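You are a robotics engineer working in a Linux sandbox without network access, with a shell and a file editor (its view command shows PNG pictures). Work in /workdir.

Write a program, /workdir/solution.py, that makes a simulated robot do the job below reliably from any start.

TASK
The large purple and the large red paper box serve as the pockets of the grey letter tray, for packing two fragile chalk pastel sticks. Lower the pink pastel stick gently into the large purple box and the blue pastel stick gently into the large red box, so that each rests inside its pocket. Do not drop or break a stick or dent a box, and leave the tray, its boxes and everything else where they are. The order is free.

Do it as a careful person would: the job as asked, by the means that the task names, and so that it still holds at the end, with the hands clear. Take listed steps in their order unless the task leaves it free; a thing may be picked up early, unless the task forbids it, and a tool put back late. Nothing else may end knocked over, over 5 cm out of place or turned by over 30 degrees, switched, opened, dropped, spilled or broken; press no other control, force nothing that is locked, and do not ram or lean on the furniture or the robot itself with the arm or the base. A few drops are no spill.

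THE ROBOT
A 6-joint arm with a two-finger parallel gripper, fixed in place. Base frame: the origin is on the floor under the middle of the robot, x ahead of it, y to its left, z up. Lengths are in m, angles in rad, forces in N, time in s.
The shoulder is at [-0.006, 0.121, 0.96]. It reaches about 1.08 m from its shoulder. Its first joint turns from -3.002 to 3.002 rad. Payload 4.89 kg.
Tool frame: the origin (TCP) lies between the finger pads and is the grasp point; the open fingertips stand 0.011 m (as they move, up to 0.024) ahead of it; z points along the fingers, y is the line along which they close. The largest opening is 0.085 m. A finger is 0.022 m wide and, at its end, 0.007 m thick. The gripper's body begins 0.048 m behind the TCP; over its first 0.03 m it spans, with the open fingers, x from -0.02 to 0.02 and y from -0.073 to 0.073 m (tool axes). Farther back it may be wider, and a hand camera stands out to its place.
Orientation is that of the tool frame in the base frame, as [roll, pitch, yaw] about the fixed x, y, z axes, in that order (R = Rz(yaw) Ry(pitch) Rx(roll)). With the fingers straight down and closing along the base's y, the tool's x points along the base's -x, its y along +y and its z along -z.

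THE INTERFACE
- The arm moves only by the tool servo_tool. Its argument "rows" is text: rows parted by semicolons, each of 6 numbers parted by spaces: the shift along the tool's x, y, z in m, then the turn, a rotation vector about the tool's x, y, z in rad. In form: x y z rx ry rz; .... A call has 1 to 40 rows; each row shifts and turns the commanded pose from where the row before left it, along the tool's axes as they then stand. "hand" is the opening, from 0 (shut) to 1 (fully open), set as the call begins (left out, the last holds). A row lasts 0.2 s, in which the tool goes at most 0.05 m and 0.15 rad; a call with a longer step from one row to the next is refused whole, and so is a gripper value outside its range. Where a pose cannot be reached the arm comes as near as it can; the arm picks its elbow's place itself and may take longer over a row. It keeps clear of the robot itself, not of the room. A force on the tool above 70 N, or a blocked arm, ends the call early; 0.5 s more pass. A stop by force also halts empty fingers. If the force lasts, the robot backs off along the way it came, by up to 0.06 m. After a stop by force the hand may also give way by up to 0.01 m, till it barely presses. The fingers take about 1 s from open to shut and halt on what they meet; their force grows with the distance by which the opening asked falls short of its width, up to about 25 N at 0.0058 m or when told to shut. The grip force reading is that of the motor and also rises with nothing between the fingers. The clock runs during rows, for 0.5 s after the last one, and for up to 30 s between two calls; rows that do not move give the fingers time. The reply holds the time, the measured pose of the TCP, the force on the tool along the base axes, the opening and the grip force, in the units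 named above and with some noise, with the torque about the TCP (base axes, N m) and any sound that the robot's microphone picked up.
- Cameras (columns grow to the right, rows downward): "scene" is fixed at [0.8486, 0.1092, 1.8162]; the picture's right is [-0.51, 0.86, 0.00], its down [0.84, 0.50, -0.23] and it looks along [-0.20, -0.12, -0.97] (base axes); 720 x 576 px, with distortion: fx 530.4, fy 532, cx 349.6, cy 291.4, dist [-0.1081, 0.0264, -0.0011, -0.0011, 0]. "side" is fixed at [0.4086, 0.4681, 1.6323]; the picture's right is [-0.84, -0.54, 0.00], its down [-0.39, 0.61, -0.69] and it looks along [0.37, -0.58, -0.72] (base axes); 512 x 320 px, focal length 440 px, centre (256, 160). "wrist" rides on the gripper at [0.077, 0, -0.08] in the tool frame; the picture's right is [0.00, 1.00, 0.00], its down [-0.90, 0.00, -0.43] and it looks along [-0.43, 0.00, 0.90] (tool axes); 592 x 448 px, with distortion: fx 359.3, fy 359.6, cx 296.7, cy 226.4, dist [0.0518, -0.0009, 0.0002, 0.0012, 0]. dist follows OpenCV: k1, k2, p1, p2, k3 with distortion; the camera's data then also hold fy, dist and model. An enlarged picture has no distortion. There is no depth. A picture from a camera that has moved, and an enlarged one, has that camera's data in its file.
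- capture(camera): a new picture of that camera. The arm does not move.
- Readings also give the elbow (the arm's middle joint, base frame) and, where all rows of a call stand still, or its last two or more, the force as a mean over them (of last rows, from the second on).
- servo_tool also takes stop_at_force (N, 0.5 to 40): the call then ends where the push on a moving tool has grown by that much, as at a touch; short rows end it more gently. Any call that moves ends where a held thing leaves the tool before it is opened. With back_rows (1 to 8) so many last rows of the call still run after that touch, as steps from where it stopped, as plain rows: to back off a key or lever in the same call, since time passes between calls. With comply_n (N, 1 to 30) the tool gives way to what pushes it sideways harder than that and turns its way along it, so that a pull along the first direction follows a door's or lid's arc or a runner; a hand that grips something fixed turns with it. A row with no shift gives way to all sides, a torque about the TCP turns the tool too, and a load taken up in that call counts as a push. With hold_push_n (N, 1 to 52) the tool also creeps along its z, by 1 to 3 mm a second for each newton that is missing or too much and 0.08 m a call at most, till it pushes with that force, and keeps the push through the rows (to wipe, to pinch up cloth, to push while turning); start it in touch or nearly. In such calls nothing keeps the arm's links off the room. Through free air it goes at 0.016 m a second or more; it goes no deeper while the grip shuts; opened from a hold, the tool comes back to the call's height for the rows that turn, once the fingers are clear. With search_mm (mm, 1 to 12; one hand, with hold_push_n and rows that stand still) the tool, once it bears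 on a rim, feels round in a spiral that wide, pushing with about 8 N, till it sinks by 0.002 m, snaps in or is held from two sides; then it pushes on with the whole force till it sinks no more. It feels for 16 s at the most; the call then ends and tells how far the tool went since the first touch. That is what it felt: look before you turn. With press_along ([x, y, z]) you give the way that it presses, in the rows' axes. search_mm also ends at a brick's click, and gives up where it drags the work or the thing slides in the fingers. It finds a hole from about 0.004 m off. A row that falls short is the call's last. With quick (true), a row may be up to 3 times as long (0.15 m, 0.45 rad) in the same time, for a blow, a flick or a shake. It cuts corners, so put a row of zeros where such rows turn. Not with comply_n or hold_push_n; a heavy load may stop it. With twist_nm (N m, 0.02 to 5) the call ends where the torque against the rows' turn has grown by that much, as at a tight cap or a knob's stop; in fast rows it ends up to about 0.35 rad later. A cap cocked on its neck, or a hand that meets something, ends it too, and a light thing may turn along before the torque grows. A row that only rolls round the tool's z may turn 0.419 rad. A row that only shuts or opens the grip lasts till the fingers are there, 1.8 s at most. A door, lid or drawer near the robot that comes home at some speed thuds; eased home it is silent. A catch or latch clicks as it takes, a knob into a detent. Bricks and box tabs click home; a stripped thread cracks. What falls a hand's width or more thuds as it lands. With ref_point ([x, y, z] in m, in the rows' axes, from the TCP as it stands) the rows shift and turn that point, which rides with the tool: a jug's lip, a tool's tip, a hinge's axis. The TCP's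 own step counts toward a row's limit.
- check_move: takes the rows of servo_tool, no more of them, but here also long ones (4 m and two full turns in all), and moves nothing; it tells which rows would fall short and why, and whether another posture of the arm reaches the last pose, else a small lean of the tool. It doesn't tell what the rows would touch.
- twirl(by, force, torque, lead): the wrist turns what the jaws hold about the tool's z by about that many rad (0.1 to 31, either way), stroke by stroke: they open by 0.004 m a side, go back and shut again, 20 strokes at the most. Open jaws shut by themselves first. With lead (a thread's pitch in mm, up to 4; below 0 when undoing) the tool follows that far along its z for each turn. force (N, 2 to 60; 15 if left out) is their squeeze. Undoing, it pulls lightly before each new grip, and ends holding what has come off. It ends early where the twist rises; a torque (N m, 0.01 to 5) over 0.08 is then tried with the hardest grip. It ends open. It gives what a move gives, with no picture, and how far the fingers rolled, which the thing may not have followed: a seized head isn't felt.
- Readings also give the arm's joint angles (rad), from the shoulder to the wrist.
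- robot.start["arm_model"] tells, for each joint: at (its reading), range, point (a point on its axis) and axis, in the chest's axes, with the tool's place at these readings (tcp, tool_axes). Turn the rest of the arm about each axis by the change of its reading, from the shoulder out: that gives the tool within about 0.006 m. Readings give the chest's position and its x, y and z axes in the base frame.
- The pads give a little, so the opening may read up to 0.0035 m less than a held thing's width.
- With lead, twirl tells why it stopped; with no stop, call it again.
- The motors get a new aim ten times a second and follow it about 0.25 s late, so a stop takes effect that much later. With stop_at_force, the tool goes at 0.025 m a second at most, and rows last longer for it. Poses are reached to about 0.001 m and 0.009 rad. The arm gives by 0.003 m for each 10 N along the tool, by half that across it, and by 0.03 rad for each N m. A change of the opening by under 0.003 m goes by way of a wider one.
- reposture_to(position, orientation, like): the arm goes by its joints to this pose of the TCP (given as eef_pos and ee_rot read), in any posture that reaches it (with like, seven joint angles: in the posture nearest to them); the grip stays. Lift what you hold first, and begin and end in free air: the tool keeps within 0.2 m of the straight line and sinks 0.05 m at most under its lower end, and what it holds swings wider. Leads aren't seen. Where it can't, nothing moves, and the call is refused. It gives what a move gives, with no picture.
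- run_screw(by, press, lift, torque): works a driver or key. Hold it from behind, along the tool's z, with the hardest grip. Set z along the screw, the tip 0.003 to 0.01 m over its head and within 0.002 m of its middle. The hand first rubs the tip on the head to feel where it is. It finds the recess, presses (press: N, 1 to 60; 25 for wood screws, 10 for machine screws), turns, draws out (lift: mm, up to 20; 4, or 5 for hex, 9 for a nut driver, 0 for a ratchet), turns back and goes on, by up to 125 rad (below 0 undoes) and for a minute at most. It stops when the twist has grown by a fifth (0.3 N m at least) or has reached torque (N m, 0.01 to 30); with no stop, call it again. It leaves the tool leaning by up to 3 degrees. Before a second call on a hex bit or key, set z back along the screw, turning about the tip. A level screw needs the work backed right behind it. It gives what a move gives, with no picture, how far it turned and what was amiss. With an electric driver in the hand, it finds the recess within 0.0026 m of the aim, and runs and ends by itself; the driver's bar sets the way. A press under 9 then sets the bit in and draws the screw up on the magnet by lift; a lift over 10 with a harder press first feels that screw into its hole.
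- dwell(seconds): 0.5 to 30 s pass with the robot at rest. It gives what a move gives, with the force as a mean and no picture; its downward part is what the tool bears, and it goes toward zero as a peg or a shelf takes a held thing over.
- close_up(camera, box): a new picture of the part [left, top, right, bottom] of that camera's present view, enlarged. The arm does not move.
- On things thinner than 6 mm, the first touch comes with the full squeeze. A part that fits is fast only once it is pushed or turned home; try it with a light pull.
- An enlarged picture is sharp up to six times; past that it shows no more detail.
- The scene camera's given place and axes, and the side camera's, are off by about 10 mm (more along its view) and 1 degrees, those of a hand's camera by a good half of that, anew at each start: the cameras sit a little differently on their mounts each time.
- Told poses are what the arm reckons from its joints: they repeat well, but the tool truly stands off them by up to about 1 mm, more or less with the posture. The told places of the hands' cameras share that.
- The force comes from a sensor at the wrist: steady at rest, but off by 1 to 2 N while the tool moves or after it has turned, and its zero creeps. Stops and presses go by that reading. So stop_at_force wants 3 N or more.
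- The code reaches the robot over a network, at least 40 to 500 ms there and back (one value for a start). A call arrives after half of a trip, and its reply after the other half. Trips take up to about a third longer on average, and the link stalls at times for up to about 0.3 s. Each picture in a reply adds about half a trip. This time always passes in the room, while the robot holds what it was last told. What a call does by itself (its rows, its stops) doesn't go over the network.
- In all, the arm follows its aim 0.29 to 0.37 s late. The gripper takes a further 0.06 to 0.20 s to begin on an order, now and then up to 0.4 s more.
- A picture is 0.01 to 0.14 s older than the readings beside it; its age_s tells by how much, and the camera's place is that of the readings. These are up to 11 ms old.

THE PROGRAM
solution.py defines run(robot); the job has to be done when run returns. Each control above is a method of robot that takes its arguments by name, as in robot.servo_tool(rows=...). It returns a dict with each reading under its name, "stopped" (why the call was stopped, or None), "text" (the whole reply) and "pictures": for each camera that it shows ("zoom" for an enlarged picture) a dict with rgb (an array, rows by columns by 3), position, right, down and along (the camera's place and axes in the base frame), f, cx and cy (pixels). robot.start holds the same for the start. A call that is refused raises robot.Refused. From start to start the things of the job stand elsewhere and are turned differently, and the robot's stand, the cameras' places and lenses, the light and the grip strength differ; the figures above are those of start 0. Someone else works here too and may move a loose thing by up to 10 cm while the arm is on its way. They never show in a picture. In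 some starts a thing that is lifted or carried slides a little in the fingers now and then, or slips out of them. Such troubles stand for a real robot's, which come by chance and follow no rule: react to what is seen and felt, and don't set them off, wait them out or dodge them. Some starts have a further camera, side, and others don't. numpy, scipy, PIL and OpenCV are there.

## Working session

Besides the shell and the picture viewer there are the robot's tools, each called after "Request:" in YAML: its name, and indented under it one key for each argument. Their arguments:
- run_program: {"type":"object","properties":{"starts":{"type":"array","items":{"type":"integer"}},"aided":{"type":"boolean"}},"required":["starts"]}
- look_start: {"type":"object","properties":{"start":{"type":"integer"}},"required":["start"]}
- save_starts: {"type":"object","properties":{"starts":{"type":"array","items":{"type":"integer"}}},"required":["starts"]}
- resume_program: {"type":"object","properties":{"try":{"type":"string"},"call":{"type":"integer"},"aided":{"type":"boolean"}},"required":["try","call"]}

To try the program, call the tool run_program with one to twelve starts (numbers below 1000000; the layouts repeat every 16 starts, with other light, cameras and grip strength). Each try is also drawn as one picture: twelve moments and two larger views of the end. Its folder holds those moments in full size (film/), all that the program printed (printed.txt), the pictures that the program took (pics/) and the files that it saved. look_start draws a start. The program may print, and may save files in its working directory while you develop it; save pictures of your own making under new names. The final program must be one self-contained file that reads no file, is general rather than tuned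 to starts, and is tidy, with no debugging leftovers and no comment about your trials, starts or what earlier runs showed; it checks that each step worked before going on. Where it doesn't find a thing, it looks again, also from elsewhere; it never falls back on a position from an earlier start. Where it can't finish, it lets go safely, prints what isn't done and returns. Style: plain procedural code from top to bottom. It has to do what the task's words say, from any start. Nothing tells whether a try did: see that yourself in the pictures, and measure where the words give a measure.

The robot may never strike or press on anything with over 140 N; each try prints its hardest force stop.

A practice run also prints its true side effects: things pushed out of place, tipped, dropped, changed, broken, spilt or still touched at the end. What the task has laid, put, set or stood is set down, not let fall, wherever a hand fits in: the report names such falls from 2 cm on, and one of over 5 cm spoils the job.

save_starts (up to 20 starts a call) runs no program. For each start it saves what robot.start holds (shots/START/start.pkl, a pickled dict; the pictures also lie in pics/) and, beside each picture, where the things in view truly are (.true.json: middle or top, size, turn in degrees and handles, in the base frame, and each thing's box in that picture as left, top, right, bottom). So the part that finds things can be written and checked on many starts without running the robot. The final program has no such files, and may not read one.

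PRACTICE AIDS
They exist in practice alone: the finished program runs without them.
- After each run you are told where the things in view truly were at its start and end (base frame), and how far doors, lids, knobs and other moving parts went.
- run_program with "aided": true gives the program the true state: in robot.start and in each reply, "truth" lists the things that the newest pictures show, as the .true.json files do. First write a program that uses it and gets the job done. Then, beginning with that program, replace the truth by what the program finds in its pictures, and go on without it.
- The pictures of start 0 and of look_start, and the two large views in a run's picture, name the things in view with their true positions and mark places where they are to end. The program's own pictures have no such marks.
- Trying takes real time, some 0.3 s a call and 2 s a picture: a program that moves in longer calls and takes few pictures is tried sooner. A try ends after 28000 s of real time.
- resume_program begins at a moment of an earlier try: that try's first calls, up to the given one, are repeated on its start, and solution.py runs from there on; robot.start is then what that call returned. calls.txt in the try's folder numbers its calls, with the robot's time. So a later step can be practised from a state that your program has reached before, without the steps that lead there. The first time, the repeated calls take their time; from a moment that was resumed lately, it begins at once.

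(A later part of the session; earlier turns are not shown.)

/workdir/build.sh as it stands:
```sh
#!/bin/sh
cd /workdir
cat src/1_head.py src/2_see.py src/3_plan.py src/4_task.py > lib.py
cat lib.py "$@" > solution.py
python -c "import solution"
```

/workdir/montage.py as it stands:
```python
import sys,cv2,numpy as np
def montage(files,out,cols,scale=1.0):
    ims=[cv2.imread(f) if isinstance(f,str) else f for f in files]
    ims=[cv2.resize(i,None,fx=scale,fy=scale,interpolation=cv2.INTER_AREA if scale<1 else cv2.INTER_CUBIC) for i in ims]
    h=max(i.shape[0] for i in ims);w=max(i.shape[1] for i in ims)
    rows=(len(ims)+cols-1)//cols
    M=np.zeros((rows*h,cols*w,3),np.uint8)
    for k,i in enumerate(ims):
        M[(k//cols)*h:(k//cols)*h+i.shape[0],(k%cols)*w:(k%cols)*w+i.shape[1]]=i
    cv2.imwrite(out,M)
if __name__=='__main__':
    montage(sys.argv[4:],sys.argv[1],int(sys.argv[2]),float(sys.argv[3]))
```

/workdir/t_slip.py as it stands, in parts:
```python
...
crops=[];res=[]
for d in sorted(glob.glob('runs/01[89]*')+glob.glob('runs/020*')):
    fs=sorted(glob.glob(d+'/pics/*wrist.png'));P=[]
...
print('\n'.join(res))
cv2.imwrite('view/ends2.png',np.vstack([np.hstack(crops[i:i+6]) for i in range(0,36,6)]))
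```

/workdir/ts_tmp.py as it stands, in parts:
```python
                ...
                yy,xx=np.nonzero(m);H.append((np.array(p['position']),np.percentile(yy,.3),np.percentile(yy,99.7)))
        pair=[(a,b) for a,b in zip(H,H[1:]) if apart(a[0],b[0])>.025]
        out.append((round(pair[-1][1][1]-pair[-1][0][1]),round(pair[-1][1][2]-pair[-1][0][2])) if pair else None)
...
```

```bash
cd /workdir && ./build.sh; python sumt.py 'runs/022*'; grep -h choose_grasp runs/022*/trace.txt | sed 's/.*> //' | tr '\n' ' '
```

```text
022_start10 c c C | blue f11.9 INJECT pitch 0.60 roll 0.12 True h(-4.5,30.2,37.9) h(-4.6,30.5,37.4) low z31.6 F1.9 | pink f22.6 INJECT pitch -0.50 roll -0.00 True h(1.5,27.3,-29.4) h(1.6,27.0,-29.2) low z31.0 F2.51
022_start26 c c C miss | blue f8.3 INJECT pitch 0.60 roll 0.00 True h(7.2,34.9,32.7) h(6.7,35.8,31.9) low z33.3 F1.71 | pink f21.1 INJECT pitch -0.20 roll -0.00 True h(0.3,24.6,-11.9) h(-0.1,25.0,-11.6) low z28.4 F2.15
022_start43 c c C miss INJECT pitch -0.00 roll 0.00 False | blue f20.9 h(0.1,22.7,-2.0) h(-0.3,23.2,-1.5) low z26.8 F2.22 | pink f14.3 INJECT pitch -0.40 roll 0.12 True h(12.5,25.2,-24.8) h(12.3,25.5,-24.3) low z32.1 F2.74
022_start50 c c C miss | blue f7.9 INJECT pitch -0.40 roll 0.12 True h(2.1,28.3,-24.9) h(2.0,28.0,-25.1) low z32.4 F2.39 | pink f6.8 INJECT pitch -0.50 roll 0.00 True h(0.7,27.9,-29.1) h(0.6,28.0,-29.2) low z30.3 F1.22
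022_start60 c c C miss | blue f6.9 INJECT pitch -0.60 roll 0.12 True h(3.3,29.8,-34.6) h(3.4,29.7,-34.7) low z32.8 F1.25 | pink f7.8 INJECT pitch -0.50 roll -0.00 True h(0.9,27.6,-28.7) h(1.0,27.7,-28.5) low z30.2 F2.5
022_start68 c c C miss | blue f5.5 INJECT pitch -0.00 roll -0.00 True h(0.6,22.1,-1.1) h(-0.1,22.8,-0.5) low z25.0 F1.85 | pink f5.4 INJECT pitch -0.40 roll 0.12 True h(1.6,29.6,-23.1) h(1.4,29.7,-23.0) low z31.6 F2.04
0.03) (0.8s) 0.03) (0.3s) 0.03) (0.9s) 0.03) (0.9s) 0.03) (0.3s) 0.03) (0.6s) 0.023) (1.5s) 0.03) (0.2s) 0.03) (0.4s) 0.03) (0.3s) 0.03) (0.4s) 0.03) (0.6s) 0.03) (0.5s) 0.03) (0.3s) 0.03) (0.8s) 0.03) (0.7s) 0.03) (0.4s) 
```

```bash
cd /workdir && for d in 10 26 43; do echo == $d; grep -E -A2 "'hand': 0.0(92|85)" runs/022_start$d/trace.txt | grep '#' | cut -c1-120;  grep -E "^approach" runs/022_start$d/trace.txt | cut -c1-90; done; echo; for r in 011 012 013 014 015 016; do for d in runs/$r*; do echo -n "${d#*start}:"; grep -A1 '^pinch  -> True' $d/trace.txt | grep -o ' f[0-9.]*' | tr -d ' f' | tr '\n' ',' ; echo -n ' '; done; echo; done; grep -l -i -E 'brok|crush' runs/00*/printed.txt; ls runs | head -30 | tr '\n' ' '
```

```text
== 10
  #19 t41.8 n4 {'hand': 0.092} p[0.8196, -0.1992, 0.7814] F[-0.59, 0.75, 2.0] w0.0105 f12.8  
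  #20 t44.4 n10  p[0.8193, -0.1992, 0.8102] F[0.45, 0.18, -0.19] w0.0105 f11.9  
  #51 t116.8 n4 {'hand': 0.092} p[0.9685, -0.2197, 0.7792] F[0.54, -0.46, -0.16] w0.0101 f22.3  
  #52 t119.5 n10  p[0.9681, -0.2203, 0.8092] F[1.29, -0.54, -0.47] w0.0101 f22.6  
approach blue -> <819.7 -199.2 780.8 y119.6 t34.1 r6.9> (0.4s)
approach pink -> <968.0 -219.9 778.7 y-168.1 t-28.6 r-0.0> (0.2s)
== 26
  #23 t55.4 n4 {'hand': 0.092} p[0.8517, -0.1469, 0.779] F[0.5, -1.07, -0.2] w0.0099 f9.2  
  #24 t58.2 n10  p[0.8516, -0.1468, 0.8088] F[0.26, -0.63, -0.16] w0.0099 f8.3  
  #52 t126.5 n4 {'hand': 0.092} p[0.9746, -0.2187, 0.7783] F[0.29, 1.24, -0.23] w0.0099 f21.4  
  #53 t129.2 n10  p[0.9748, -0.2185, 0.8081] F[0.15, 0.85, -1.34] w0.0099 f21.1  
approach blue -> None (0.2s)
approach blue -> <851.4 -147.4 778.8 y54.6 t34.4 r0.0> (0.3s)
approach pink -> <975.0 -218.9 778.4 y-168.8 t-11.5 r-0.0> (0.3s)
== 43
  #25 t58.6 n4 {'hand': 0.092} p[0.8555, -0.105, 0.7759] F[-0.54, -0.04, 0.21] w0.0099 f20.7  
  #26 t61.5 n10  p[0.8548, -0.1053, 0.8055] F[-0.07, 0.11, -0.75] w0.0099 f20.9  
  #53 t128.2 n4 {'hand': 0.092} p[1.014, -0.063, 0.7813] F[0.02, 0.09, 1.85] w0.0103 f15.2  
  #54 t131.1 n10  p[1.0138, -0.063, 0.8099] F[-0.73, 0.48, -1.22] w0.0099 f14.3  
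approach blue -> None (0.0s)
approach blue -> <855.3 -105.4 775.7 y-128.3 t0.0 r0.0> (0.2s)
approach pink -> <1013.4 -63.1 780.1 y176.9 t-22.7 r6.9> (0.2s)

100: 106: 
101: 102: 103: 104: 105: 107: 108: 109: 110: 111: 112: 113: 
10058:10.3,9.9, 114:18.5,19.0, 115:7.0,7.2, 1207:8.7,9.2, 2211:8.4,7.8, 3302:24.4,24.3, 4411:8.2,8.2, 5516:22.1,21.5, 6625:9.0,9.1, 7730:7.4,6.6, 8840:11.6,5.9, 9949:6.3,6.7, 
16:5.9,7.5,14.8, 17:8.4,21.1,21.2, 18:4.2,6.2,5.8,7.1, 21:4.6,6.5,6.3,5.5,6.4,6.5,6.0,5.3,5.8,6.8,5.4,5.7,6.2, 23:8.4,17.2,18.0,7.8, 27:6.2,19.0,18.9,4.1,7.3,6.2,7.0,7.5,7.8, 28:20.1,20.2,20.6,20.2, 31:22.5,21.3,21.0, 
32:5.9,16.0,15.7,15.2, 33:14.5,6.3,6.0,3.4,14.3,5.9,14.2,13.9,14.2,6.9,6.5,13.9, 34:12.3,5.7,12.5,12.4, 37:17.8,17.7, 39:6.1,13.3,12.9,13.1, 43:21.2,8.7,8.7,8.0, 44:22.4,7.2,6.5, 47:17.4,17.0,16.9,8.0, 49:9.3,19.7,19.8,14.7,19.7, 55:2.8,4.7,4.4,5.9, 
58:6.1,5.7,15.9, 59:7.8,7.6, 62:5.1,5.0, 63:6.4,6.7, 65:8.2,10.7, 66:9.9,10.4, 73:5.8,7.5,19.1,9.6, 75:21.5,22.1,8.7, 
002_start0 003_start1 003_start10 003_start11 003_start13 003_start15 003_start2 003_start3 003_start4 003_start5 003_start6 003_start7 003_start8 007_start7 007_start8 008_start10 008_start11 008_start7 009_start10 009_start11 009_start7 010_start10 010_start13 010_start7 011_start100 011_start106 012_start101 012_start102 012_start103 012_start104 
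```

```bash
cd /workdir && ls; for d in runs/002_start0 runs/007_start7 runs/007_start8 runs/008_start7 runs/009_start7 runs/010_start7; do echo "== $d"; wc -l < $d/solution.py; head -c 900 $d/printed.txt; done
```

```text
aided1.py
allp.py
build.sh
cal
col.py
ends.py
ev.py
gain.pkl
kin.py
lib.py
lib_old.py
mkcal.py
montage.py
moves.py
pics
runs
shots
shp.py
shw.py
solution.py
solution_v2.py
solution_v36.py
src
src_v2
src_v36
start0
sumt.py
t_bright.py
t_cal.py
t_cal2.py
t_cal3.py
t_case.py
t_dbg.py
t_done.py
t_far.py
t_gain.py
t_gain2.py
t_gain3.py
t_held.py
t_mc.py
t_pad.py
t_scene.py
t_slip.py
t_truth.py
t_wrist.py
tmp1.py
tmp2.py
ts_tmp.py
view
== runs/002_start0
64
start {'clock': 0.0, 'eef_pos': [0.4886, 0.3851, 1.0065], 'ee_rot': [-3.142, 0.0, 3.14], 'contact_force': [0.0, 0.0, 0.0], 'grip_width': 0.0852, 'finger_force': 0.0, 'stopped': None} ['scene', 'wrist', 'side']
[{'name': 'pink pastel stick', 'centre': [0.785, -0.14, 0.755], 'size': [0.06, 0.01, 0.01], 'yaw': 0.0, 'tilt': 0, 'foot_top_z': [0.75, 0.76]}, {'name': 'purple large paper box', 'centre': [0.89, 0.03, 0.772], 'size': [0.074, 0.075, 0.036], 'yaw': -90.0, 'tilt': 0, 'foot_top_z': [0.754, 0.79]}, {'name': 'blue pastel stick', 'centre': [0.809, -0.399, 0.755], 'size': [0.052, 0.01, 0.01], 'yaw': 142.0, 'tilt': 0, 'foot_top_z': [0.75, 0.76]}, {'name': 'red large paper box', 'centre': [0.89, 0.17, 0.772], 'size': [0.075, 0.074, 0.036], 'yaw': -90.0, 'tilt': 0, 'foot_top_z': [0.754, 0.79]}]
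   aim [ 0.785 -0.14   0.905]
over {'clock': 4.4, 'eef_pos': [0.7856, -0.1398, 0.9052], 'ee_rot': == runs/007_start7
68
[(0.0105, 0.0103, 0.1), (0.01, 0.0103, 0.0), (0.0097, 0.0103, 0.0), (0.0094, 0.0103, 0.1), (0.009, 0.0091, 0.1), (0.0085, 0.0091, 0.0), (0.008, 0.0091, 0.0), (0.007, 0.006, 0.0)]
[(0.009, 0.0101, 5.0)]
0.015 {'centre': [0.885, -0.399, 0.755], 'size': [0.052, 0.01, 0.01], 'yaw': 88.0, 'tilt': 0} None
[(0.009, 0.0101, 1.8)]
0.035 {'centre': [0.894, -0.399, 0.755], 'size': [0.052, 0.01, 0.01], 'yaw': 88.0, 'tilt': 0} None
[(0.009, 0.0211, 34.2)]
0.055 {'centre': [0.892, -0.4, 0.755], 'size': [0.052, 0.01, 0.01], 'yaw': 88.0, 'tilt': 0} None
[(0.009, 0.0187, 34.6)]
0.08 {'centre': [0.895, -0.399, 0.755], 'size': [0.052, 0.01, 0.01], 'yaw': 88.0, 'tilt': 90} None
== runs/007_start8
68
[(0.0105, 0.0107, 0.1), (0.01, 0.0107, 0.1), (0.0097, 0.0107, 0.1), (0.0094, 0.0099, 1.3), (0.009, 0.0099, 1.2), (0.0085, 0.0099, 5.0), (0.008, 0.0099, 5.1), (0.007, 0.0099, 8.6)]
6 0.7833 [0.01, -0.12, 0.58] [0.367, 0.608, 0.761] [0.368, 0.608, 0.772]
5 0.7823 [-0.11, -0.17, 0.61] [0.367, 0.608, 0.76] [0.368, 0.608, 0.772]
4 0.7822 [-0.22, -0.32, 2.91] [0.367, 0.608, 0.76] [0.368, 0.608, 0.772]
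3 0.7822 [-0.62, -0.81, 5.38] [0.367, 0.608, 0.76] [0.368, 0.608, 0.772]
2 0.7822 [-0.97, -1.39, 7.54] [0.367, 0.608, 0.76] [0.368, 0.608, 0.772]
1 0.7821 [-1.27, -1.98, 9.48] [0.367, 0.608, 0.76] [0.368, 0.608, 0.772]
{'centre': [0.367, 0.608, 0.76], 'size': [0.052, 0.01, 0.01], 'yaw': 0.0, 'tilt': 0} {'centre': [0.368, 0.608, 0.772], 'size': [0.075, 0.074, 0.036], 'yaw': -45.0, 'tilt': 0}
== runs/008_start7
66
[(0.0095, 0.0101, 2.1), (0.009, 0.0101, 1.0), (0.0087, 0.0101, 7.2), (0.0084, 0.0101, 24.2), (0.008, 0.0101, 24.3), (0.0095, 0.0101, 0.0), (0.009, 0.0101, 3.1), (0.0085, 0.0101, 6.6), (0.008, 0.0101, 9.4), (0.0095, 0.0101, 1.1), (0.009, 0.0101, 0.1), (0.0085, 0.0101, 11.3), (0.008, 0.0101, 10.8), (0.0075, 0.0101, 15.9)]
hand 0.0000 54.4 [0.9118, -0.2989, 0.7778] stopped in row 3: the held thing left the tool; the commanded pose is now the measured one
shut 0.0 35.3 {'centre': [8.198, -12.002, -59.995], 'size': [0.06, 0.01, 0.01], 'yaw': -60.0, 'tilt': 0} rd: crash
stopped in row 3: the held thing left the tool; the commanded pose is now the measured one
== runs/009_start7
69
[]
== runs/010_start7
68
[]
hand 0.0086 241.7 [0.9057, -0.2849, 0.7779] stopped in row 3: the held thing left the tool; the commanded pose is now the measured one
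```

```bash
cd /workdir && sed -n '/^def run/,$p' runs/010_start7/solution.py | cut -c1-220; for d in runs/008_start1[01] runs/009* runs/010*; do echo "== $d $(ls $d | tr '\n' ' ')"; head -c 700 $d/printed.txt; done
```

```text
def run(robot):
    note('start',robot.start);S['cmd']=meas()
    T=S['T'];x0=robot.start['eef_pos'][0]
    seven=abs(x0-0.3946)<1e-3
    sn='pink pastel stick' if seven else 'blue pastel stick'
    def extra(n): return {k:v for k,v in T[n].items() if k not in('name','box','foot_top_z')}
    def pick(ws):
        while True:
            st=T[sn];c=np.array(st['centre']);br=np.arctan2(c[1],c[0]);y=(np.radians(st['yaw'])-br+np.pi/2)%np.pi-np.pi/2+br
            R=down(y);g=c+[0,0,0.0225]
            go(robot,g+[0,0,0.08],R,'o',hand=.022/.085);go(robot,g+[0,0,0.02],R,'g',step=0.005)
            if np.linalg.norm(c-T[sn]['centre'])<0.002: break
        go(robot,g,R,'g',step=0.005)
        print([(w,r['grip_width'],r['finger_force']) for w in ws for r in [hand(robot,w)] if w<0.012])
        return g,R


    g,R=pick(())
    out=open('grip.txt','w')
    rng=np.random.default_rng(int(x0*1e4))
    for ask in list(rng.uniform(0.0062,0.0079,50))+[0.0085]*5+[0.00845]*5+list(rng.uniform(0.0079,0.0097,40)):
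        a=hand(robot,0.022);r=hand(robot,ask)
        print('%.3f %.1f %.1f %.1f %.1f'%(ask*1e3,r['finger_force'],a['grip_width']*1e3,r['grip_width']*1e3,r['clock']-a['clock']),file=out)
    out.close()
    hand(robot,0.02)
    go(robot,S['cmd'][0]+[0,0,0.06],R,'u',step=0.01)
== runs/008_start10 calls.txt film film.png pics printed.txt solution.py 
[(0.0095, 0.0101, 0.1), (0.009, 0.0101, 5.0), (0.0087, 0.0101, 41.6), (0.0084, 0.0101, 7.3), (0.008, 0.0101, 9.1), (0.0095, 0.0101, 2.6), (0.009, 0.0101, 4.1), (0.0085, 0.0101, 8.4), (0.008, 0.0101, 11.1), (0.0095, 0.0101, 3.9), (0.009, 0.0101, 4.1), (0.0085, 0.0101, 7.8), (0.008, 0.0101, 7.4), (0.0075, 0.0101, 11.7)]
[(0.0085, 0.0101, 22.6)]
0.035 0.79 {'centre': [0.827, -0.186, 0.755], 'size': [0.052, 0.01, 0.01], 'yaw': -94.0, 'tilt': 0} []
[(0.0085, 0.0101, 6.4)]
0.055 0.81 {'centre': [0.837, -0.186, 0.755], 'size': [0.052, 0.01, 0.01], 'yaw': -94.0, 'tilt': 0} []
== runs/008_start11 calls.txt film film.png pics printed.txt solution.py 
[(0.0095, 0.0099, 0.1), (0.009, 0.0099, 6.2), (0.0087, 0.0099, 43.4), (0.0084, 0.0099, 7.8), (0.008, 0.0099, 10.2), (0.0095, 0.0099, 0.0), (0.009, 0.0099, 2.8), (0.0085, 0.0099, 8.1), (0.008, 0.0099, 10.3), (0.0095, 0.0099, 0.4), (0.009, 0.0099, 0.1), (0.0085, 0.0099, 21.6), (0.008, 0.0099, 22.1), (0.0075, 0.0099, 22.7)]
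[(0.0085, 0.0099, 25.2)]
0.08 0.835 {'centre': [0.839, -0.151, 0.755], 'size': [0.052, 0.01, 0.01], 'yaw': -127.0, 'tilt': 0} []
== runs/009_start10 calls.txt film film.png grip.txt pics printed.txt solution.py 
[]
== runs/009_start11 calls.txt film film.png grip.txt pics printed.txt solution.py 
[]
== runs/009_start7 calls.txt film film.png grip.txt pics printed.txt solution.py 
[]
== runs/010_start10 calls.txt film film.png grip.txt pics printed.txt solution.py 
[]
hand 0.0088 228.0 [0.7885, -0.2433, 0.7772] stopped in row 3: the held thing left the tool; the commanded pose is now the measured one
hand 0.0089 232.1 [0.7885, -0.2433, 0.7772] stopped in row 3: the held thing left the tool; the commanded pose is now the measured one
hand 0.0089 271.4 [0.7885, -0.2433, 0.7772] stopped in row 3: the held thing left the tool; the commanded pose is now the measured one
hand 0.0088 275.2 [0.7885, -0.2433, 0.7772] stopped in row 3: the held thing left the tool; the commanded pose is now the measured one
== runs/010_start13 calls.txt film film.png grip.txt pics printed.txt solution.py 
[]
== runs/010_start7 calls.txt film film.png grip.txt pics printed.txt solution.py 
[]
hand 0.0086 241.7 [0.9057, -0.2849, 0.7779] stopped in row 3: the held thing left the tool; the commanded pose is now the measured one
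```

```bash
cd /workdir && python - <<'E'
import numpy as np,glob,cv2
ims=[]
for f in sorted(glob.glob('runs/0*/grip.txt')):
    A=np.loadtxt(f);im=np.full((330,520,3),255,np.uint8)
    X=lambda a:int((a-6)/4*480+30);Y=lambda v:int(310-v*6)
    for a in np.arange(6,10.1,.5): cv2.line(im,(X(a),0),(X(a),310),(225,225,225));cv2.putText(im,'%.1f'%a,(X(a)-12,325),0,.4,0)
    for v in range(0,51,10): cv2.line(im,(30,Y(v)),(520,Y(v)),(225,225,225));cv2.putText(im,str(v),(2,Y(v)+4),0,.4,0)
    for r in A: cv2.circle(im,(X(r[0]),Y(r[1])),2,(0,0,200),-1)
    cv2.putText(im,f[5:-9],(300,20),0,.5,0);ims.append(im)
from montage import montage;montage(ims,'view/m.png',3)
E
```

```text
Traceback (most recent call last):
  File "<stdin>", line 4, in <module>
ValueError: could not convert string '5.4(12.1,1.2)' to float64 at row 0, column 3.
```

View /workdir/view/m.png

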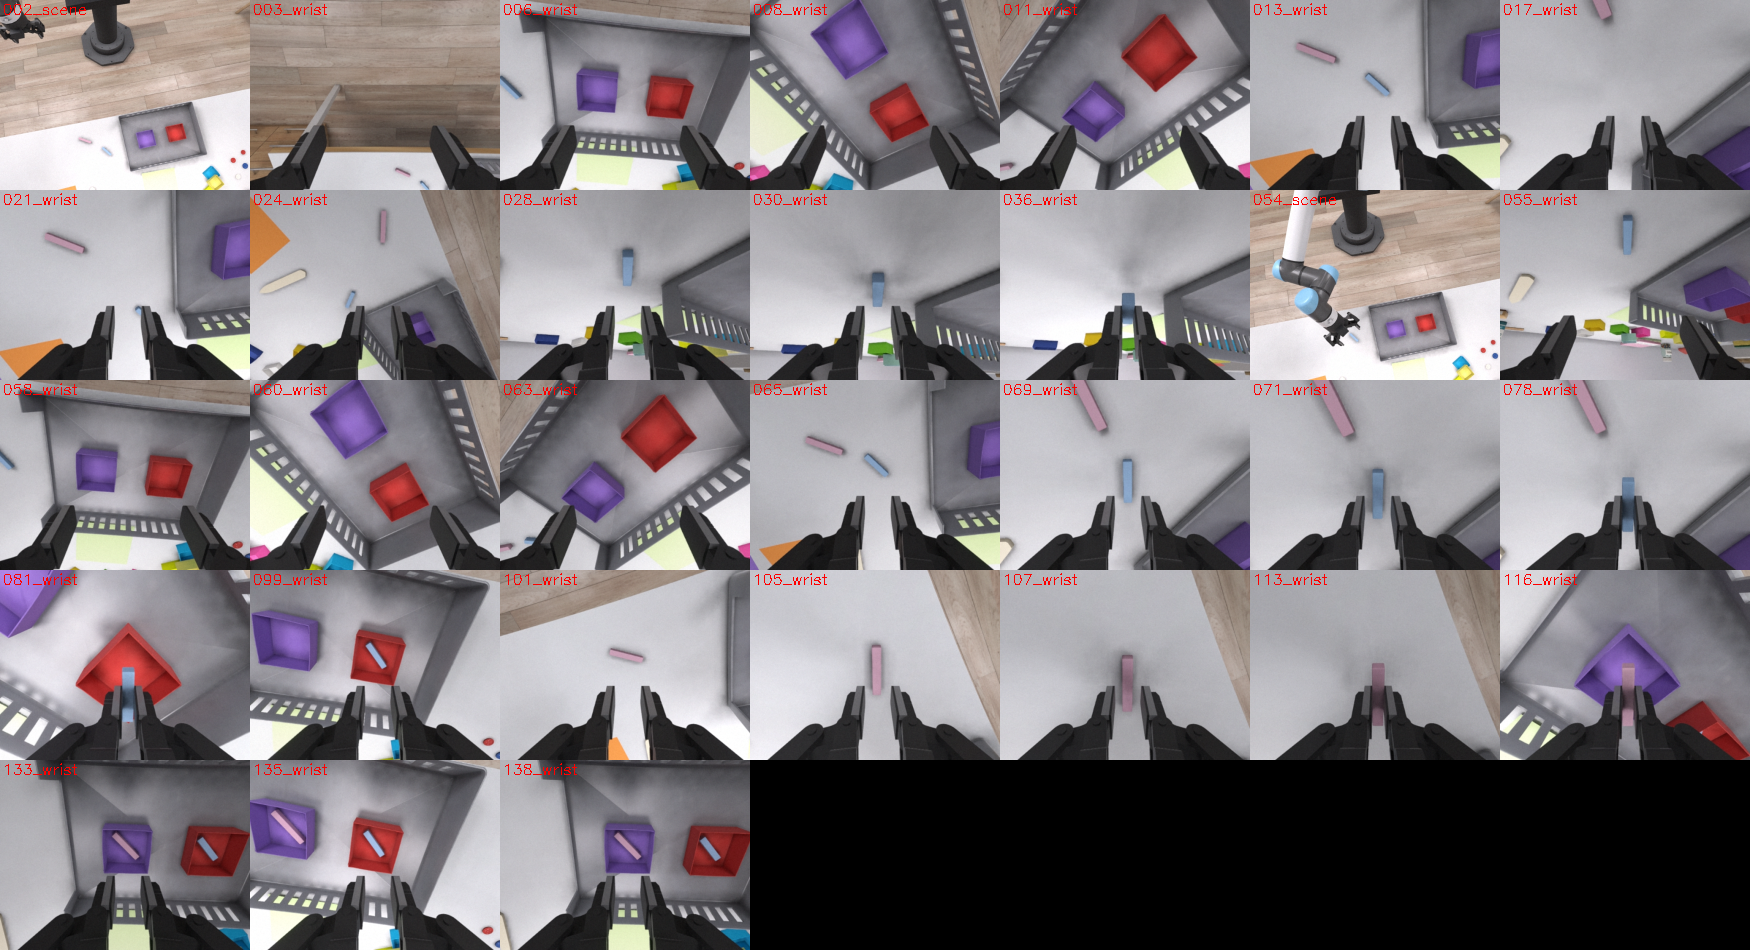

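```bash
cd /workdir && python - <<'E'
import numpy as np,glob
for f in sorted(glob.glob('runs/010*/grip.txt')):
    A=np.loadtxt(f);print(f)
    for lo in np.arange(6.2,9.3,.4):
        print('  %.1f'%lo,' '.join('%d'%v for v in sorted(A[(A[:,0]>=lo)&(A[:,0]<lo+.4),1])))
E
./build.sh; md5sum solution.py; tail -5 solution.py
```

```text
runs/010_start10/grip.txt
  6.2 22 23 24 25 25 25 25 25 25 25 25 25
  6.6 12 13 13 25 25 25 25 25
  7.0 11 12 12 12 13 13 13 13 23 24 24 25 25 25
  7.4 22 22 22 23 23 23 23 23 23 23 23
  7.8 6 6 9 22 22 23 23 23 23 23
  8.2 5 5 5 5 5 5 6 7 7 7 8 21 21 22 22 22 22 22
  8.6 0 1 2 3 5 6 7 8 41 41 41
  9.0 0 0 0 0 0 0 1 1 2 5
runs/010_start13/grip.txt
  6.2 8 12 12 12 12 12 12 12 12 12 13 13
  6.6 12 12 12 12 12 12 12 12 13 13 13 13 13
  7.0 5 5 6 6 12 12 12 13 13 13 13
  7.4 4 5 5 5 5 6 6 6 6 6 6 12
  7.8 3 4 4 4 4 4 4 5 12
  8.2 3 3 4 4 4 4 4 4 11 11 11 11 11 11 12 12 12 12 12 12
  8.6 0 2 3 4 4 4 12 12 12 21
  9.0 0 0 0 0 1 2 3
runs/010_start7/grip.txt
  6.2 23 23 24 24 24 24 25 26 26 26 26 26 26 27
  6.6 26 26 26 27 27 27 27
  7.0 23 23 23 24 24 24 26 26 26 26 27 27 27
  7.4 23 23 23 23 23 24 24 24 24 24 24 24
  7.8 0 0 0 0 0 23 23 23 24
  8.2 0 0 0 0 0 0 0 0 5 5 6 6 6 23 23 23 23 24
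  8.6 0 0 0 0 0 0 0 0 0 0 0 0 5
  9.0 0 0 0 0 0 0 0 0 0
f5b66fcbb0425af8d9cd6ec32a02b271  solution.py
    for colour, pocket in POCKET.items():
        if colour in packed:
            print(f"Done: the {colour} stick lies in the {pocket} box.")
        else:
            print(f"Not done: the {colour} stick was not seen to lie in the {pocket} box.")
```

Request:
run_program:
  starts: [900011,900012,900013,900014,900015,900016,900017,900018,900019,900020,900021,900022]

```text
start 900011: the program ran to its end; ended at 188 s after 79 calls; force stops 0; side effects: none; picture: runs/023_start900011/film.png
truly, at the start (base frame, m): pink pastel stick middle [1.014, -0.066, 0.755], turned -151.0 degrees; purple large paper box middle [0.84, 0.08, 0.772], turned -90.0 degrees; blue pastel stick middle [0.831, -0.152, 0.755], turned -127.0 degrees; red large paper box middle [0.84, 0.22, 0.772], turned -90.0 degrees
truly, at the end (base frame, m): pink pastel stick middle [0.84, 0.079, 0.76], turned -135.0 degrees; purple large paper box middle [0.84, 0.08, 0.772], turned -90.0 degrees; blue pastel stick middle [0.841, 0.22, 0.76], turned -90.0 degrees; red large paper box middle [0.84, 0.22, 0.772], turned -90.0 degrees
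Done: the blue stick lies in the red box.
Done: the pink stick lies in the purple box.

start 900012: the program ran to its end; ended at 155 s after 73 calls; force stops 0; side effects: none; picture: runs/023_start900012/film.png
truly, at the start (base frame, m): pink pastel stick middle [0.92, -0.297, 0.755], turned 10.0 degrees; purple large paper box middle [0.89, 0.03, 0.772], turned -90.0 degrees; blue pastel stick middle [0.798, -0.339, 0.755], turned -30.0 degrees; red large paper box middle [0.89, 0.17, 0.772], turned -90.0 degrees; letter tray middle [0.89, 0.1, 0.782], turned 0.0 degrees
truly, at the end (base frame, m): pink pastel stick middle [0.889, 0.029, 0.76], turned 45.0 degrees; purple large paper box middle [0.89, 0.03, 0.772], turned -90.0 degrees; blue pastel stick middle [0.89, 0.17, 0.76], turned 0.0 degrees; red large paper box middle [0.89, 0.17, 0.772], turned -90.0 degrees; letter tray middle [0.89, 0.1, 0.782], turned 0.0 degrees
Done: the blue stick lies in the red box.
Done: the pink stick lies in the purple box.

start 900013: the program ran to its end; ended at 169 s after 76 calls; force stops 0; side effects: none; picture: runs/023_start900013/film.png
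truly, at the start (base frame, m): pink pastel stick middle [0.711, -0.225, 0.755], turned 87.0 degrees; purple large paper box middle [0.84, 0.03, 0.772], turned -90.0 degrees; blue pastel stick middle [0.851, -0.213, 0.755], turned -174.0 degrees; red large paper box middle [0.84, 0.17, 0.772], turned -90.0 degrees
truly, at the end (base frame, m): pink pastel stick middle [0.839, 0.03, 0.76], turned 135.0 degrees; purple large paper box middle [0.84, 0.03, 0.772], turned -90.0 degrees; blue pastel stick middle [0.839, 0.169, 0.76], turned -135.0 degrees; red large paper box middle [0.84, 0.17, 0.772], turned -90.0 degrees
Done: the blue stick lies in the red box.
Done: the pink stick lies in the purple box.

start 900014: the program ran to its end; ended at 160 s after 74 calls; force stops 0; side effects: none; picture: runs/023_start900014/film.png
truly, at the start (base frame, m): pink pastel stick middle [0.675, 0.585, 0.755], turned 163.0 degrees; purple large paper box middle [0.467, 0.509, 0.772], turned -45.0 degrees; blue pastel stick middle [0.761, 0.488, 0.755], turned 42.0 degrees; red large paper box middle [0.368, 0.608, 0.772], turned -45.0 degrees; letter tray middle [0.417, 0.559, 0.782], turned 45.0 degrees
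truly, at the end (base frame, m): pink pastel stick middle [0.466, 0.51, 0.76], turned -180.0 degrees; purple large paper box middle [0.467, 0.509, 0.772], turned -45.0 degrees; blue pastel stick middle [0.368, 0.608, 0.76], turned 90.0 degrees; red large paper box middle [0.368, 0.608, 0.772], turned -45.0 degrees; letter tray middle [0.417, 0.559, 0.782], turned 45.0 degrees
Done: the blue stick lies in the red box.
Done: the pink stick lies in the purple box.

start 900015: the program ran to its end; ended at 160 s after 72 calls; force stops 0; side effects: none; picture: runs/023_start900015/film.png
truly, at the start (base frame, m): pink pastel stick middle [0.819, -0.298, 0.755], turned -45.0 degrees; purple large paper box middle [0.94, -0.02, 0.772], turned -90.0 degrees; blue pastel stick middle [0.93, -0.307, 0.755], turned 121.0 degrees; red large paper box middle [0.94, 0.12, 0.772], turned -90.0 degrees
truly, at the end (base frame, m): pink pastel stick middle [0.939, -0.02, 0.76], turned -45.0 degrees; purple large paper box middle [0.94, -0.02, 0.772], turned -90.0 degrees; blue pastel stick middle [0.94, 0.12, 0.76], turned 135.0 degrees; red large paper box middle [0.94, 0.12, 0.772], turned -90.0 degrees
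Done: the blue stick lies in the red box.
Done: the pink stick lies in the purple box.

start 900016: the program ran to its end; ended at 185 s after 75 calls; force stops 0; side effects: none; picture: runs/023_start900016/film.png
truly, at the start (base frame, m): pink pastel stick middle [0.785, -0.14, 0.755], turned 0.0 degrees; purple large paper box middle [0.89, 0.03, 0.772], turned -90.0 degrees; blue pastel stick middle [0.809, -0.399, 0.755], turned 142.0 degrees; red large paper box middle [0.89, 0.17, 0.772], turned -90.0 degrees; letter tray middle [0.89, 0.1, 0.782], turned 0.0 degrees
truly, at the end (base frame, m): pink pastel stick middle [0.89, 0.029, 0.76], turned 45.0 degrees; purple large paper box middle [0.89, 0.03, 0.772], turned -90.0 degrees; blue pastel stick middle [0.89, 0.17, 0.76], turned 180.0 degrees; red large paper box middle [0.89, 0.17, 0.772], turned -90.0 degrees; letter tray middle [0.89, 0.1, 0.782], turned 0.0 degrees
Done: the blue stick lies in the red box.
Done: the pink stick lies in the purple box.

start 900017: the program ran to its end; ended at 160 s after 73 calls; force stops 0; side effects: none; picture: runs/023_start900017/film.png
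truly, at the start (base frame, m): pink pastel stick middle [0.889, -0.241, 0.755], turned -121.0 degrees; purple large paper box middle [0.94, 0.03, 0.772], turned -90.0 degrees; blue pastel stick middle [0.959, -0.154, 0.755], turned 37.0 degrees; red large paper box middle [0.94, 0.17, 0.772], turned -90.0 degrees
truly, at the end (base frame, m): pink pastel stick middle [0.939, 0.03, 0.76], turned -135.0 degrees; purple large paper box middle [0.94, 0.03, 0.772], turned -90.0 degrees; blue pastel stick middle [0.94, 0.169, 0.76], turned 45.0 degrees; red large paper box middle [0.94, 0.17, 0.772], turned -90.0 degrees
Done: the blue stick lies in the red box.
Done: the pink stick lies in the purple box.

start 900018: the program ran to its end; ended at 159 s after 74 calls; force stops 0; side effects: none; picture: runs/023_start900018/film.png
truly, at the start (base frame, m): pink pastel stick middle [0.835, -0.38, 0.755], turned -63.0 degrees; purple large paper box middle [0.84, -0.02, 0.772], turned -90.0 degrees; blue pastel stick middle [0.852, -0.449, 0.755], turned 166.0 degrees; red large paper box middle [0.84, 0.12, 0.772], turned -90.0 degrees; letter tray middle [0.84, 0.05, 0.782], turned 0.0 degrees
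truly, at the end (base frame, m): pink pastel stick middle [0.839, -0.02, 0.76], turned -45.0 degrees; purple large paper box middle [0.84, -0.02, 0.772], turned -90.0 degrees; blue pastel stick middle [0.84, 0.12, 0.76], turned -135.0 degrees; red large paper box middle [0.84, 0.12, 0.772], turned -90.0 degrees; letter tray middle [0.84, 0.05, 0.782], turned 0.0 degrees
Done: the blue stick lies in the red box.
Done: the pink stick lies in the purple box.

start 900019: the program ran to its end; ended at 154 s after 72 calls; force stops 0; side effects: none; picture: runs/023_start900019/film.png
truly, at the start (base frame, m): pink pastel stick middle [0.885, -0.227, 0.755], turned 45.0 degrees; purple large paper box middle [0.64, -0.02, 0.772], turned -90.0 degrees; blue pastel stick middle [0.778, -0.187, 0.755], turned -172.0 degrees; red large paper box middle [0.64, 0.12, 0.772], turned -90.0 degrees; letter tray middle [0.64, 0.05, 0.782], turned 0.0 degrees; blue paper box middle [0.866, 0.233, 0.763], turned -64.0 degrees; coat button middle [0.83, 0.36, 0.752], turned -61.0 degrees
truly, at the end (base frame, m): pink pastel stick middle [0.64, -0.021, 0.76], turned 45.0 degrees; purple large paper box middle [0.64, -0.02, 0.772], turned -90.0 degrees; blue pastel stick middle [0.641, 0.12, 0.76], turned -135.0 degrees; red large paper box middle [0.64, 0.12, 0.772], turned -90.0 degrees; letter tray middle [0.64, 0.05, 0.782], turned 0.0 degrees; blue paper box middle [0.866, 0.233, 0.763], turned -64.0 degrees; coat button middle [0.83, 0.36, 0.752], turned -61.0 degrees
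Done: the blue stick lies in the red box.
Done: the pink stick lies in the purple box.

start 900020: the program ran to its end; ended at 180 s after 75 calls; force stops 0; side effects: none; picture: runs/023_start900020/film.png
truly, at the start (base frame, m): pink pastel stick middle [0.863, -0.407, 0.755], turned -30.0 degrees; purple large paper box middle [0.89, -0.02, 0.772], turned -90.0 degrees; blue pastel stick middle [0.79, -0.285, 0.755], turned -98.0 degrees; red large paper box middle [0.89, 0.12, 0.772], turned -90.0 degrees
truly, at the end (base frame, m): pink pastel stick middle [0.89, -0.019, 0.76], turned -46.0 degrees; purple large paper box middle [0.89, -0.02, 0.772], turned -90.0 degrees; blue pastel stick middle [0.891, 0.12, 0.76], turned -90.0 degrees; red large paper box middle [0.89, 0.12, 0.772], turned -90.0 degrees
Done: the blue stick lies in the red box.
Done: the pink stick lies in the purple box.

start 900021: the program ran to its end; ended at 159 s after 74 calls; force stops 0; side effects: none; picture: runs/023_start900021/film.png
truly, at the start (base frame, m): pink pastel stick middle [0.929, -0.249, 0.755], turned 150.0 degrees; purple large paper box middle [0.89, 0.03, 0.772], turned -90.0 degrees; blue pastel stick middle [0.815, -0.154, 0.755], turned 141.0 degrees; red large paper box middle [0.89, 0.17, 0.772], turned -90.0 degrees
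truly, at the end (base frame, m): pink pastel stick middle [0.889, 0.031, 0.76], turned 135.0 degrees; purple large paper box middle [0.89, 0.03, 0.772], turned -90.0 degrees; blue pastel stick middle [0.889, 0.17, 0.76], turned 180.0 degrees; red large paper box middle [0.89, 0.17, 0.772], turned -90.0 degrees
Done: the blue stick lies in the red box.
Done: the pink stick lies in the purple box.

start 900022: the program ran to its end; ended at 195 s after 74 calls; force stops 0; side effects: none; picture: runs/023_start900022/film.png
truly, at the start (base frame, m): pink pastel stick middle [0.706, 0.576, 0.755], turned -124.0 degrees; purple large paper box middle [0.396, 0.58, 0.772], turned -45.0 degrees; blue pastel stick middle [0.618, 0.472, 0.755], turned 130.0 degrees; red large paper box middle [0.297, 0.679, 0.772], turned -45.0 degrees
truly, at the end (base frame, m): pink pastel stick middle [0.396, 0.578, 0.76], turned -90.0 degrees; purple large paper box middle [0.396, 0.58, 0.772], turned -45.0 degrees; blue pastel stick middle [0.297, 0.679, 0.76], turned -180.0 degrees; red large paper box middle [0.297, 0.679, 0.772], turned -45.0 degrees
truly, parts that move: ink pad lid turns from 0 (shut) to 180 (open) degrees: 180 at the start, 180 to 180 on the way, 180 at the end
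Done: the blue stick lies in the red box.
Done: the pink stick lies in the purple box.
```

Request:
run_program:
  starts: [560007,560008,560009,560010,560011,560015,560017,560026,560027,560029,560030,560032]

```text
start 560007: the program ran to its end; ended at 198 s after 75 calls; force stops 0; side effects: none; picture: runs/024_start560007/film.png
truly, at the start (base frame, m): pink pastel stick middle [0.86, -0.244, 0.755], turned -58.0 degrees; purple large paper box middle [0.94, -0.02, 0.772], turned -90.0 degrees; blue pastel stick middle [0.851, -0.313, 0.755], turned 88.0 degrees; red large paper box middle [0.94, 0.12, 0.772], turned -90.0 degrees
truly, at the end (base frame, m): pink pastel stick middle [0.939, -0.019, 0.76], turned -45.0 degrees; purple large paper box middle [0.94, -0.02, 0.772], turned -90.0 degrees; blue pastel stick middle [0.94, 0.12, 0.76], turned 135.0 degrees; red large paper box middle [0.94, 0.12, 0.772], turned -90.0 degrees
Done: the blue stick lies in the red box.
Done: the pink stick lies in the purple box.

start 560008: the program ran to its end; ended at 169 s after 73 calls; force stops 0; side effects: none; picture: runs/024_start560008/film.png
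truly, at the start (base frame, m): pink pastel stick middle [0.754, 0.508, 0.755], turned 168.0 degrees; purple large paper box middle [0.467, 0.509, 0.772], turned -45.0 degrees; blue pastel stick middle [0.737, 0.438, 0.755], turned 0.0 degrees; red large paper box middle [0.368, 0.608, 0.772], turned -45.0 degrees; letter tray middle [0.417, 0.559, 0.782], turned 45.0 degrees
truly, at the end (base frame, m): pink pastel stick middle [0.466, 0.509, 0.76], turned 180.0 degrees; purple large paper box middle [0.467, 0.509, 0.772], turned -45.0 degrees; blue pastel stick middle [0.368, 0.608, 0.76], turned 44.0 degrees; red large paper box middle [0.368, 0.608, 0.772], turned -45.0 degrees; letter tray middle [0.417, 0.559, 0.782], turned 45.0 degrees
truly, parts that move: ink pad lid turns from 0 (shut) to 180 (open) degrees: 180 at the start, 180 to 180 on the way, 180 at the end
Done: the blue stick lies in the red box.
Done: the pink stick lies in the purple box.

start 560009: the program ran to its end; ended at 188 s after 78 calls; force stops 0; side effects: none; picture: runs/024_start560009/film.png
truly, at the start (base frame, m): pink pastel stick middle [0.901, -0.353, 0.755], turned -68.0 degrees; purple large paper box middle [0.89, 0.08, 0.772], turned -90.0 degrees; blue pastel stick middle [0.879, -0.242, 0.755], turned -58.0 degrees; red large paper box middle [0.89, 0.22, 0.772], turned -90.0 degrees
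truly, at the end (base frame, m): pink pastel stick middle [0.888, 0.081, 0.76], turned -45.0 degrees; purple large paper box middle [0.89, 0.08, 0.772], turned -90.0 degrees; blue pastel stick middle [0.889, 0.221, 0.76], turned -45.0 degrees; red large paper box middle [0.89, 0.22, 0.772], turned -90.0 degrees
Done: the blue stick lies in the red box.
Done: the pink stick lies in the purple box.

start 560010: the program ran to its end; ended at 184 s after 71 calls; force stops 0; side effects: none; picture: runs/024_start560010/film.png
truly, at the start (base frame, m): pink pastel stick middle [0.98, -0.218, 0.755], turned 40.0 degrees; purple large paper box middle [0.89, 0.03, 0.772], turned -90.0 degrees; blue pastel stick middle [0.817, -0.186, 0.755], turned -94.0 degrees; red large paper box middle [0.89, 0.17, 0.772], turned -90.0 degrees
truly, at the end (base frame, m): pink pastel stick middle [0.89, 0.029, 0.76], turned 45.0 degrees; purple large paper box middle [0.89, 0.03, 0.772], turned -90.0 degrees; blue pastel stick middle [0.89, 0.17, 0.76], turned -45.0 degrees; red large paper box middle [0.89, 0.17, 0.772], turned -90.0 degrees
truly, parts that move: ink pad lid turns from 0 (shut) to 180 (open) degrees: 180 at the start, 180 to 180 on the way, 180 at the end
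Done: the blue stick lies in the red box.
Done: the pink stick lies in the purple box.

start 560011: the program ran to its end; ended at 187 s after 76 calls; force stops 0; side effects: none; picture: runs/024_start560011/film.png
truly, at the start (base frame, m): pink pastel stick middle [1.014, -0.066, 0.755], turned -151.0 degrees; purple large paper box middle [0.84, 0.08, 0.772], turned -90.0 degrees; blue pastel stick middle [0.831, -0.152, 0.755], turned -127.0 degrees; red large paper box middle [0.84, 0.22, 0.772], turned -90.0 degrees
truly, at the end (base frame, m): pink pastel stick middle [0.84, 0.08, 0.76], turned -136.0 degrees; purple large paper box middle [0.84, 0.08, 0.772], turned -90.0 degrees; blue pastel stick middle [0.84, 0.22, 0.76], turned -90.0 degrees; red large paper box middle [0.84, 0.22, 0.772], turned -90.0 degrees
Done: the blue stick lies in the red box.
Done: the pink stick lies in the purple box.

start 560015: the program ran to its end; ended at 168 s after 77 calls; force stops 0; side effects: none; picture: runs/024_start560015/film.png
truly, at the start (base frame, m): pink pastel stick middle [0.819, -0.298, 0.755], turned -45.0 degrees; purple large paper box middle [0.94, -0.02, 0.772], turned -90.0 degrees; blue pastel stick middle [0.93, -0.307, 0.755], turned 121.0 degrees; red large paper box middle [0.94, 0.12, 0.772], turned -90.0 degrees
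truly, at the end (base frame, m): pink pastel stick middle [0.938, -0.019, 0.76], turned -45.0 degrees; purple large paper box middle [0.94, -0.02, 0.772], turned -90.0 degrees; blue pastel stick middle [0.939, 0.122, 0.76], turned 135.0 degrees; red large paper box middle [0.94, 0.12, 0.772], turned -90.0 degrees
Done: the blue stick lies in the red box.
Done: the pink stick lies in the purple box.

start 560017: the program ran to its end; ended at 185 s after 72 calls; force stops 0; side effects: none; picture: runs/024_start560017/film.png
truly, at the start (base frame, m): pink pastel stick middle [0.889, -0.241, 0.755], turned -121.0 degrees; purple large paper box middle [0.94, 0.03, 0.772], turned -90.0 degrees; blue pastel stick middle [0.959, -0.154, 0.755], turned 37.0 degrees; red large paper box middle [0.94, 0.17, 0.772], turned -90.0 degrees
truly, at the end (base frame, m): pink pastel stick middle [0.94, 0.029, 0.76], turned -135.0 degrees; purple large paper box middle [0.94, 0.03, 0.772], turned -90.0 degrees; blue pastel stick middle [0.94, 0.169, 0.76], turned 45.0 degrees; red large paper box middle [0.94, 0.17, 0.772], turned -90.0 degrees
Done: the blue stick lies in the red box.
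Done: the pink stick lies in the purple box.

start 560026: the program ran to its end; ended at 153 s after 70 calls; force stops 0; side effects: none; picture: runs/024_start560026/film.png
truly, at the start (base frame, m): pink pastel stick middle [0.98, -0.218, 0.755], turned 40.0 degrees; purple large paper box middle [0.89, 0.03, 0.772], turned -90.0 degrees; blue pastel stick middle [0.817, -0.186, 0.755], turned -94.0 degrees; red large paper box middle [0.89, 0.17, 0.772], turned -90.0 degrees
truly, at the end (base frame, m): pink pastel stick middle [0.89, 0.029, 0.76], turned 45.0 degrees; purple large paper box middle [0.89, 0.03, 0.772], turned -90.0 degrees; blue pastel stick middle [0.889, 0.171, 0.76], turned -46.0 degrees; red large paper box middle [0.89, 0.17, 0.772], turned -90.0 degrees
truly, parts that move: ink pad lid turns from 0 (shut) to 180 (open) degrees: 180 at the start, 180 to 180 on the way, 180 at the end
Done: the blue stick lies in the red box.
Done: the pink stick lies in the purple box.

start 560027: the program ran to its end; ended at 174 s after 74 calls; force stops 0; side effects: none; picture: runs/024_start560027/film.png
truly, at the start (base frame, m): pink pastel stick middle [1.014, -0.066, 0.755], turned -151.0 degrees; purple large paper box middle [0.84, 0.08, 0.772], turned -90.0 degrees; blue pastel stick middle [0.831, -0.152, 0.755], turned -127.0 degrees; red large paper box middle [0.84, 0.22, 0.772], turned -90.0 degrees
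truly, at the end (base frame, m): pink pastel stick middle [0.84, 0.08, 0.76], turned -136.0 degrees; purple large paper box middle [0.84, 0.08, 0.772], turned -90.0 degrees; blue pastel stick middle [0.841, 0.221, 0.76], turned -90.0 degrees; red large paper box middle [0.84, 0.22, 0.772], turned -90.0 degrees
Done: the blue stick lies in the red box.
Done: the pink stick lies in the purple box.

start 560029: the program ran to its end; ended at 175 s after 81 calls; force stops 0; side effects: none; picture: runs/024_start560029/film.png
truly, at the start (base frame, m): pink pastel stick middle [0.711, -0.225, 0.755], turned 87.0 degrees; purple large paper box middle [0.84, 0.03, 0.772], turned -90.0 degrees; blue pastel stick middle [0.851, -0.213, 0.755], turned -174.0 degrees; red large paper box middle [0.84, 0.17, 0.772], turned -90.0 degrees
truly, at the end (base frame, m): pink pastel stick middle [0.839, 0.03, 0.76], turned 135.0 degrees; purple large paper box middle [0.84, 0.03, 0.772], turned -90.0 degrees; blue pastel stick middle [0.84, 0.169, 0.76], turned -135.0 degrees; red large paper box middle [0.84, 0.17, 0.772], turned -90.0 degrees
Done: the blue stick lies in the red box.
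Done: the pink stick lies in the purple box.

start 560030: the program ran to its end; ended at 185 s after 82 calls; force stops 0; side effects: none; picture: runs/024_start560030/film.png
truly, at the start (base frame, m): pink pastel stick middle [0.675, 0.585, 0.755], turned 163.0 degrees; purple large paper box middle [0.467, 0.509, 0.772], turned -45.0 degrees; blue pastel stick middle [0.761, 0.488, 0.755], turned 42.0 degrees; red large paper box middle [0.368, 0.608, 0.772], turned -45.0 degrees
truly, at the end (base frame, m): pink pastel stick middle [0.466, 0.509, 0.76], turned -180.0 degrees; purple large paper box middle [0.467, 0.509, 0.772], turned -45.0 degrees; blue pastel stick middle [0.367, 0.608, 0.76], turned 45.0 degrees; red large paper box middle [0.368, 0.608, 0.772], turned -45.0 degrees
truly, parts that move: ink pad lid turns from 0 (shut) to 180 (open) degrees: 180 at the start, 180 to 180 on the way, 180 at the end
Done: the blue stick lies in the red box.
Done: the pink stick lies in the purple box.

start 560032: the program ran to its end; ended at 177 s after 75 calls; force stops 0; side effects: none; picture: runs/024_start560032/film.png
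truly, at the start (base frame, m): pink pastel stick middle [0.785, -0.14, 0.755], turned 0.0 degrees; purple large paper box middle [0.89, 0.03, 0.772], turned -90.0 degrees; blue pastel stick middle [0.809, -0.399, 0.755], turned 142.0 degrees; red large paper box middle [0.89, 0.17, 0.772], turned -90.0 degrees
truly, at the end (base frame, m): pink pastel stick middle [0.89, 0.03, 0.76], turned 45.0 degrees; purple large paper box middle [0.89, 0.03, 0.772], turned -90.0 degrees; blue pastel stick middle [0.89, 0.171, 0.76], turned 180.0 degrees; red large paper box middle [0.89, 0.17, 0.772], turned -90.0 degrees
Done: the blue stick lies in the red box.
Done: the pink stick lies in the purple box.
```

```bash
cd /workdir && sed "s#glob.glob('runs/01\[89\]\*')+glob.glob('runs/020\*')#glob.glob('runs/02[34]*')#; s/range(0,36,6)/range(0,24,6)/; s/apart(a\[0\],b\[0\])>.025/np.linalg.norm(a[0]-b[0])>.01/; s/print('\\\\n'.join(res))/print('; '.join(res))/" t_slip.py > ts_tmp.py && python ts_tmp.py; md5sum solution.py runs/023_start900011/solution.py runs/024_start560032/solution.py; grep -n -i -E 'truth|open\(|pickle|trial|debug|^class |^import|^from' solution.py; awk 'length>100' solution.py
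```

```text
900011 n22 [(2, 1), (1, 1)]; 900012 n19 [(2, 0), (1, 1)]; 900013 n20 [(2, 1), (1, 1)]; 900014 n19 [(2, 1), (15, 32)]; 900015 n19 [(2, 1), (0, 0)]; 900016 n19 [(2, 0), (1, 1)]; 900017 n19 [(2, 1), (0, 1)]; 900018 n19 [(3, 1), (1, 1)]; 900019 n19 [(2, 1), (1, 0)]; 900020 n20 [(2, 0), (0, 1)]; 900021 n19 [(1, 0), (1, 1)]; 900022 n19 [(2, 1), (1, 1)]; 560007 n19 [(2, 0), (0, 0)]; 560008 n19 [(2, 0), (1, 1)]; 560009 n20 [(2, 0), (0, 1)]; 560010 n19 [(1, 0), (1, 0)]; 560011 n21 [(2, 0), (1, 0)]; 560015 n19 [(2, 0), (1, 1)]; 560017 n19 [(2, 1), (1, 0)]; 560026 n19 [(2, 0), (0, 0)]; 560027 n20 [(1, 1), (1, 1)]; 560029 n21 [(2, 1), (1, 1)]; 560030 n21 [(2, 0), (17, 35)]; 560032 n19 [(2, 1), (1, 1)]
f5b66fcbb0425af8d9cd6ec32a02b271  solution.py
f5b66fcbb0425af8d9cd6ec32a02b271  runs/023_start900011/solution.py
f5b66fcbb0425af8d9cd6ec32a02b271  runs/024_start560032/solution.py
8:import itertools
10:import cv2
11:import numpy as np
12:from scipy.ndimage import map_coordinates
13:from scipy.optimize import least_squares
14:from scipy.spatial.transform import Rotation
```

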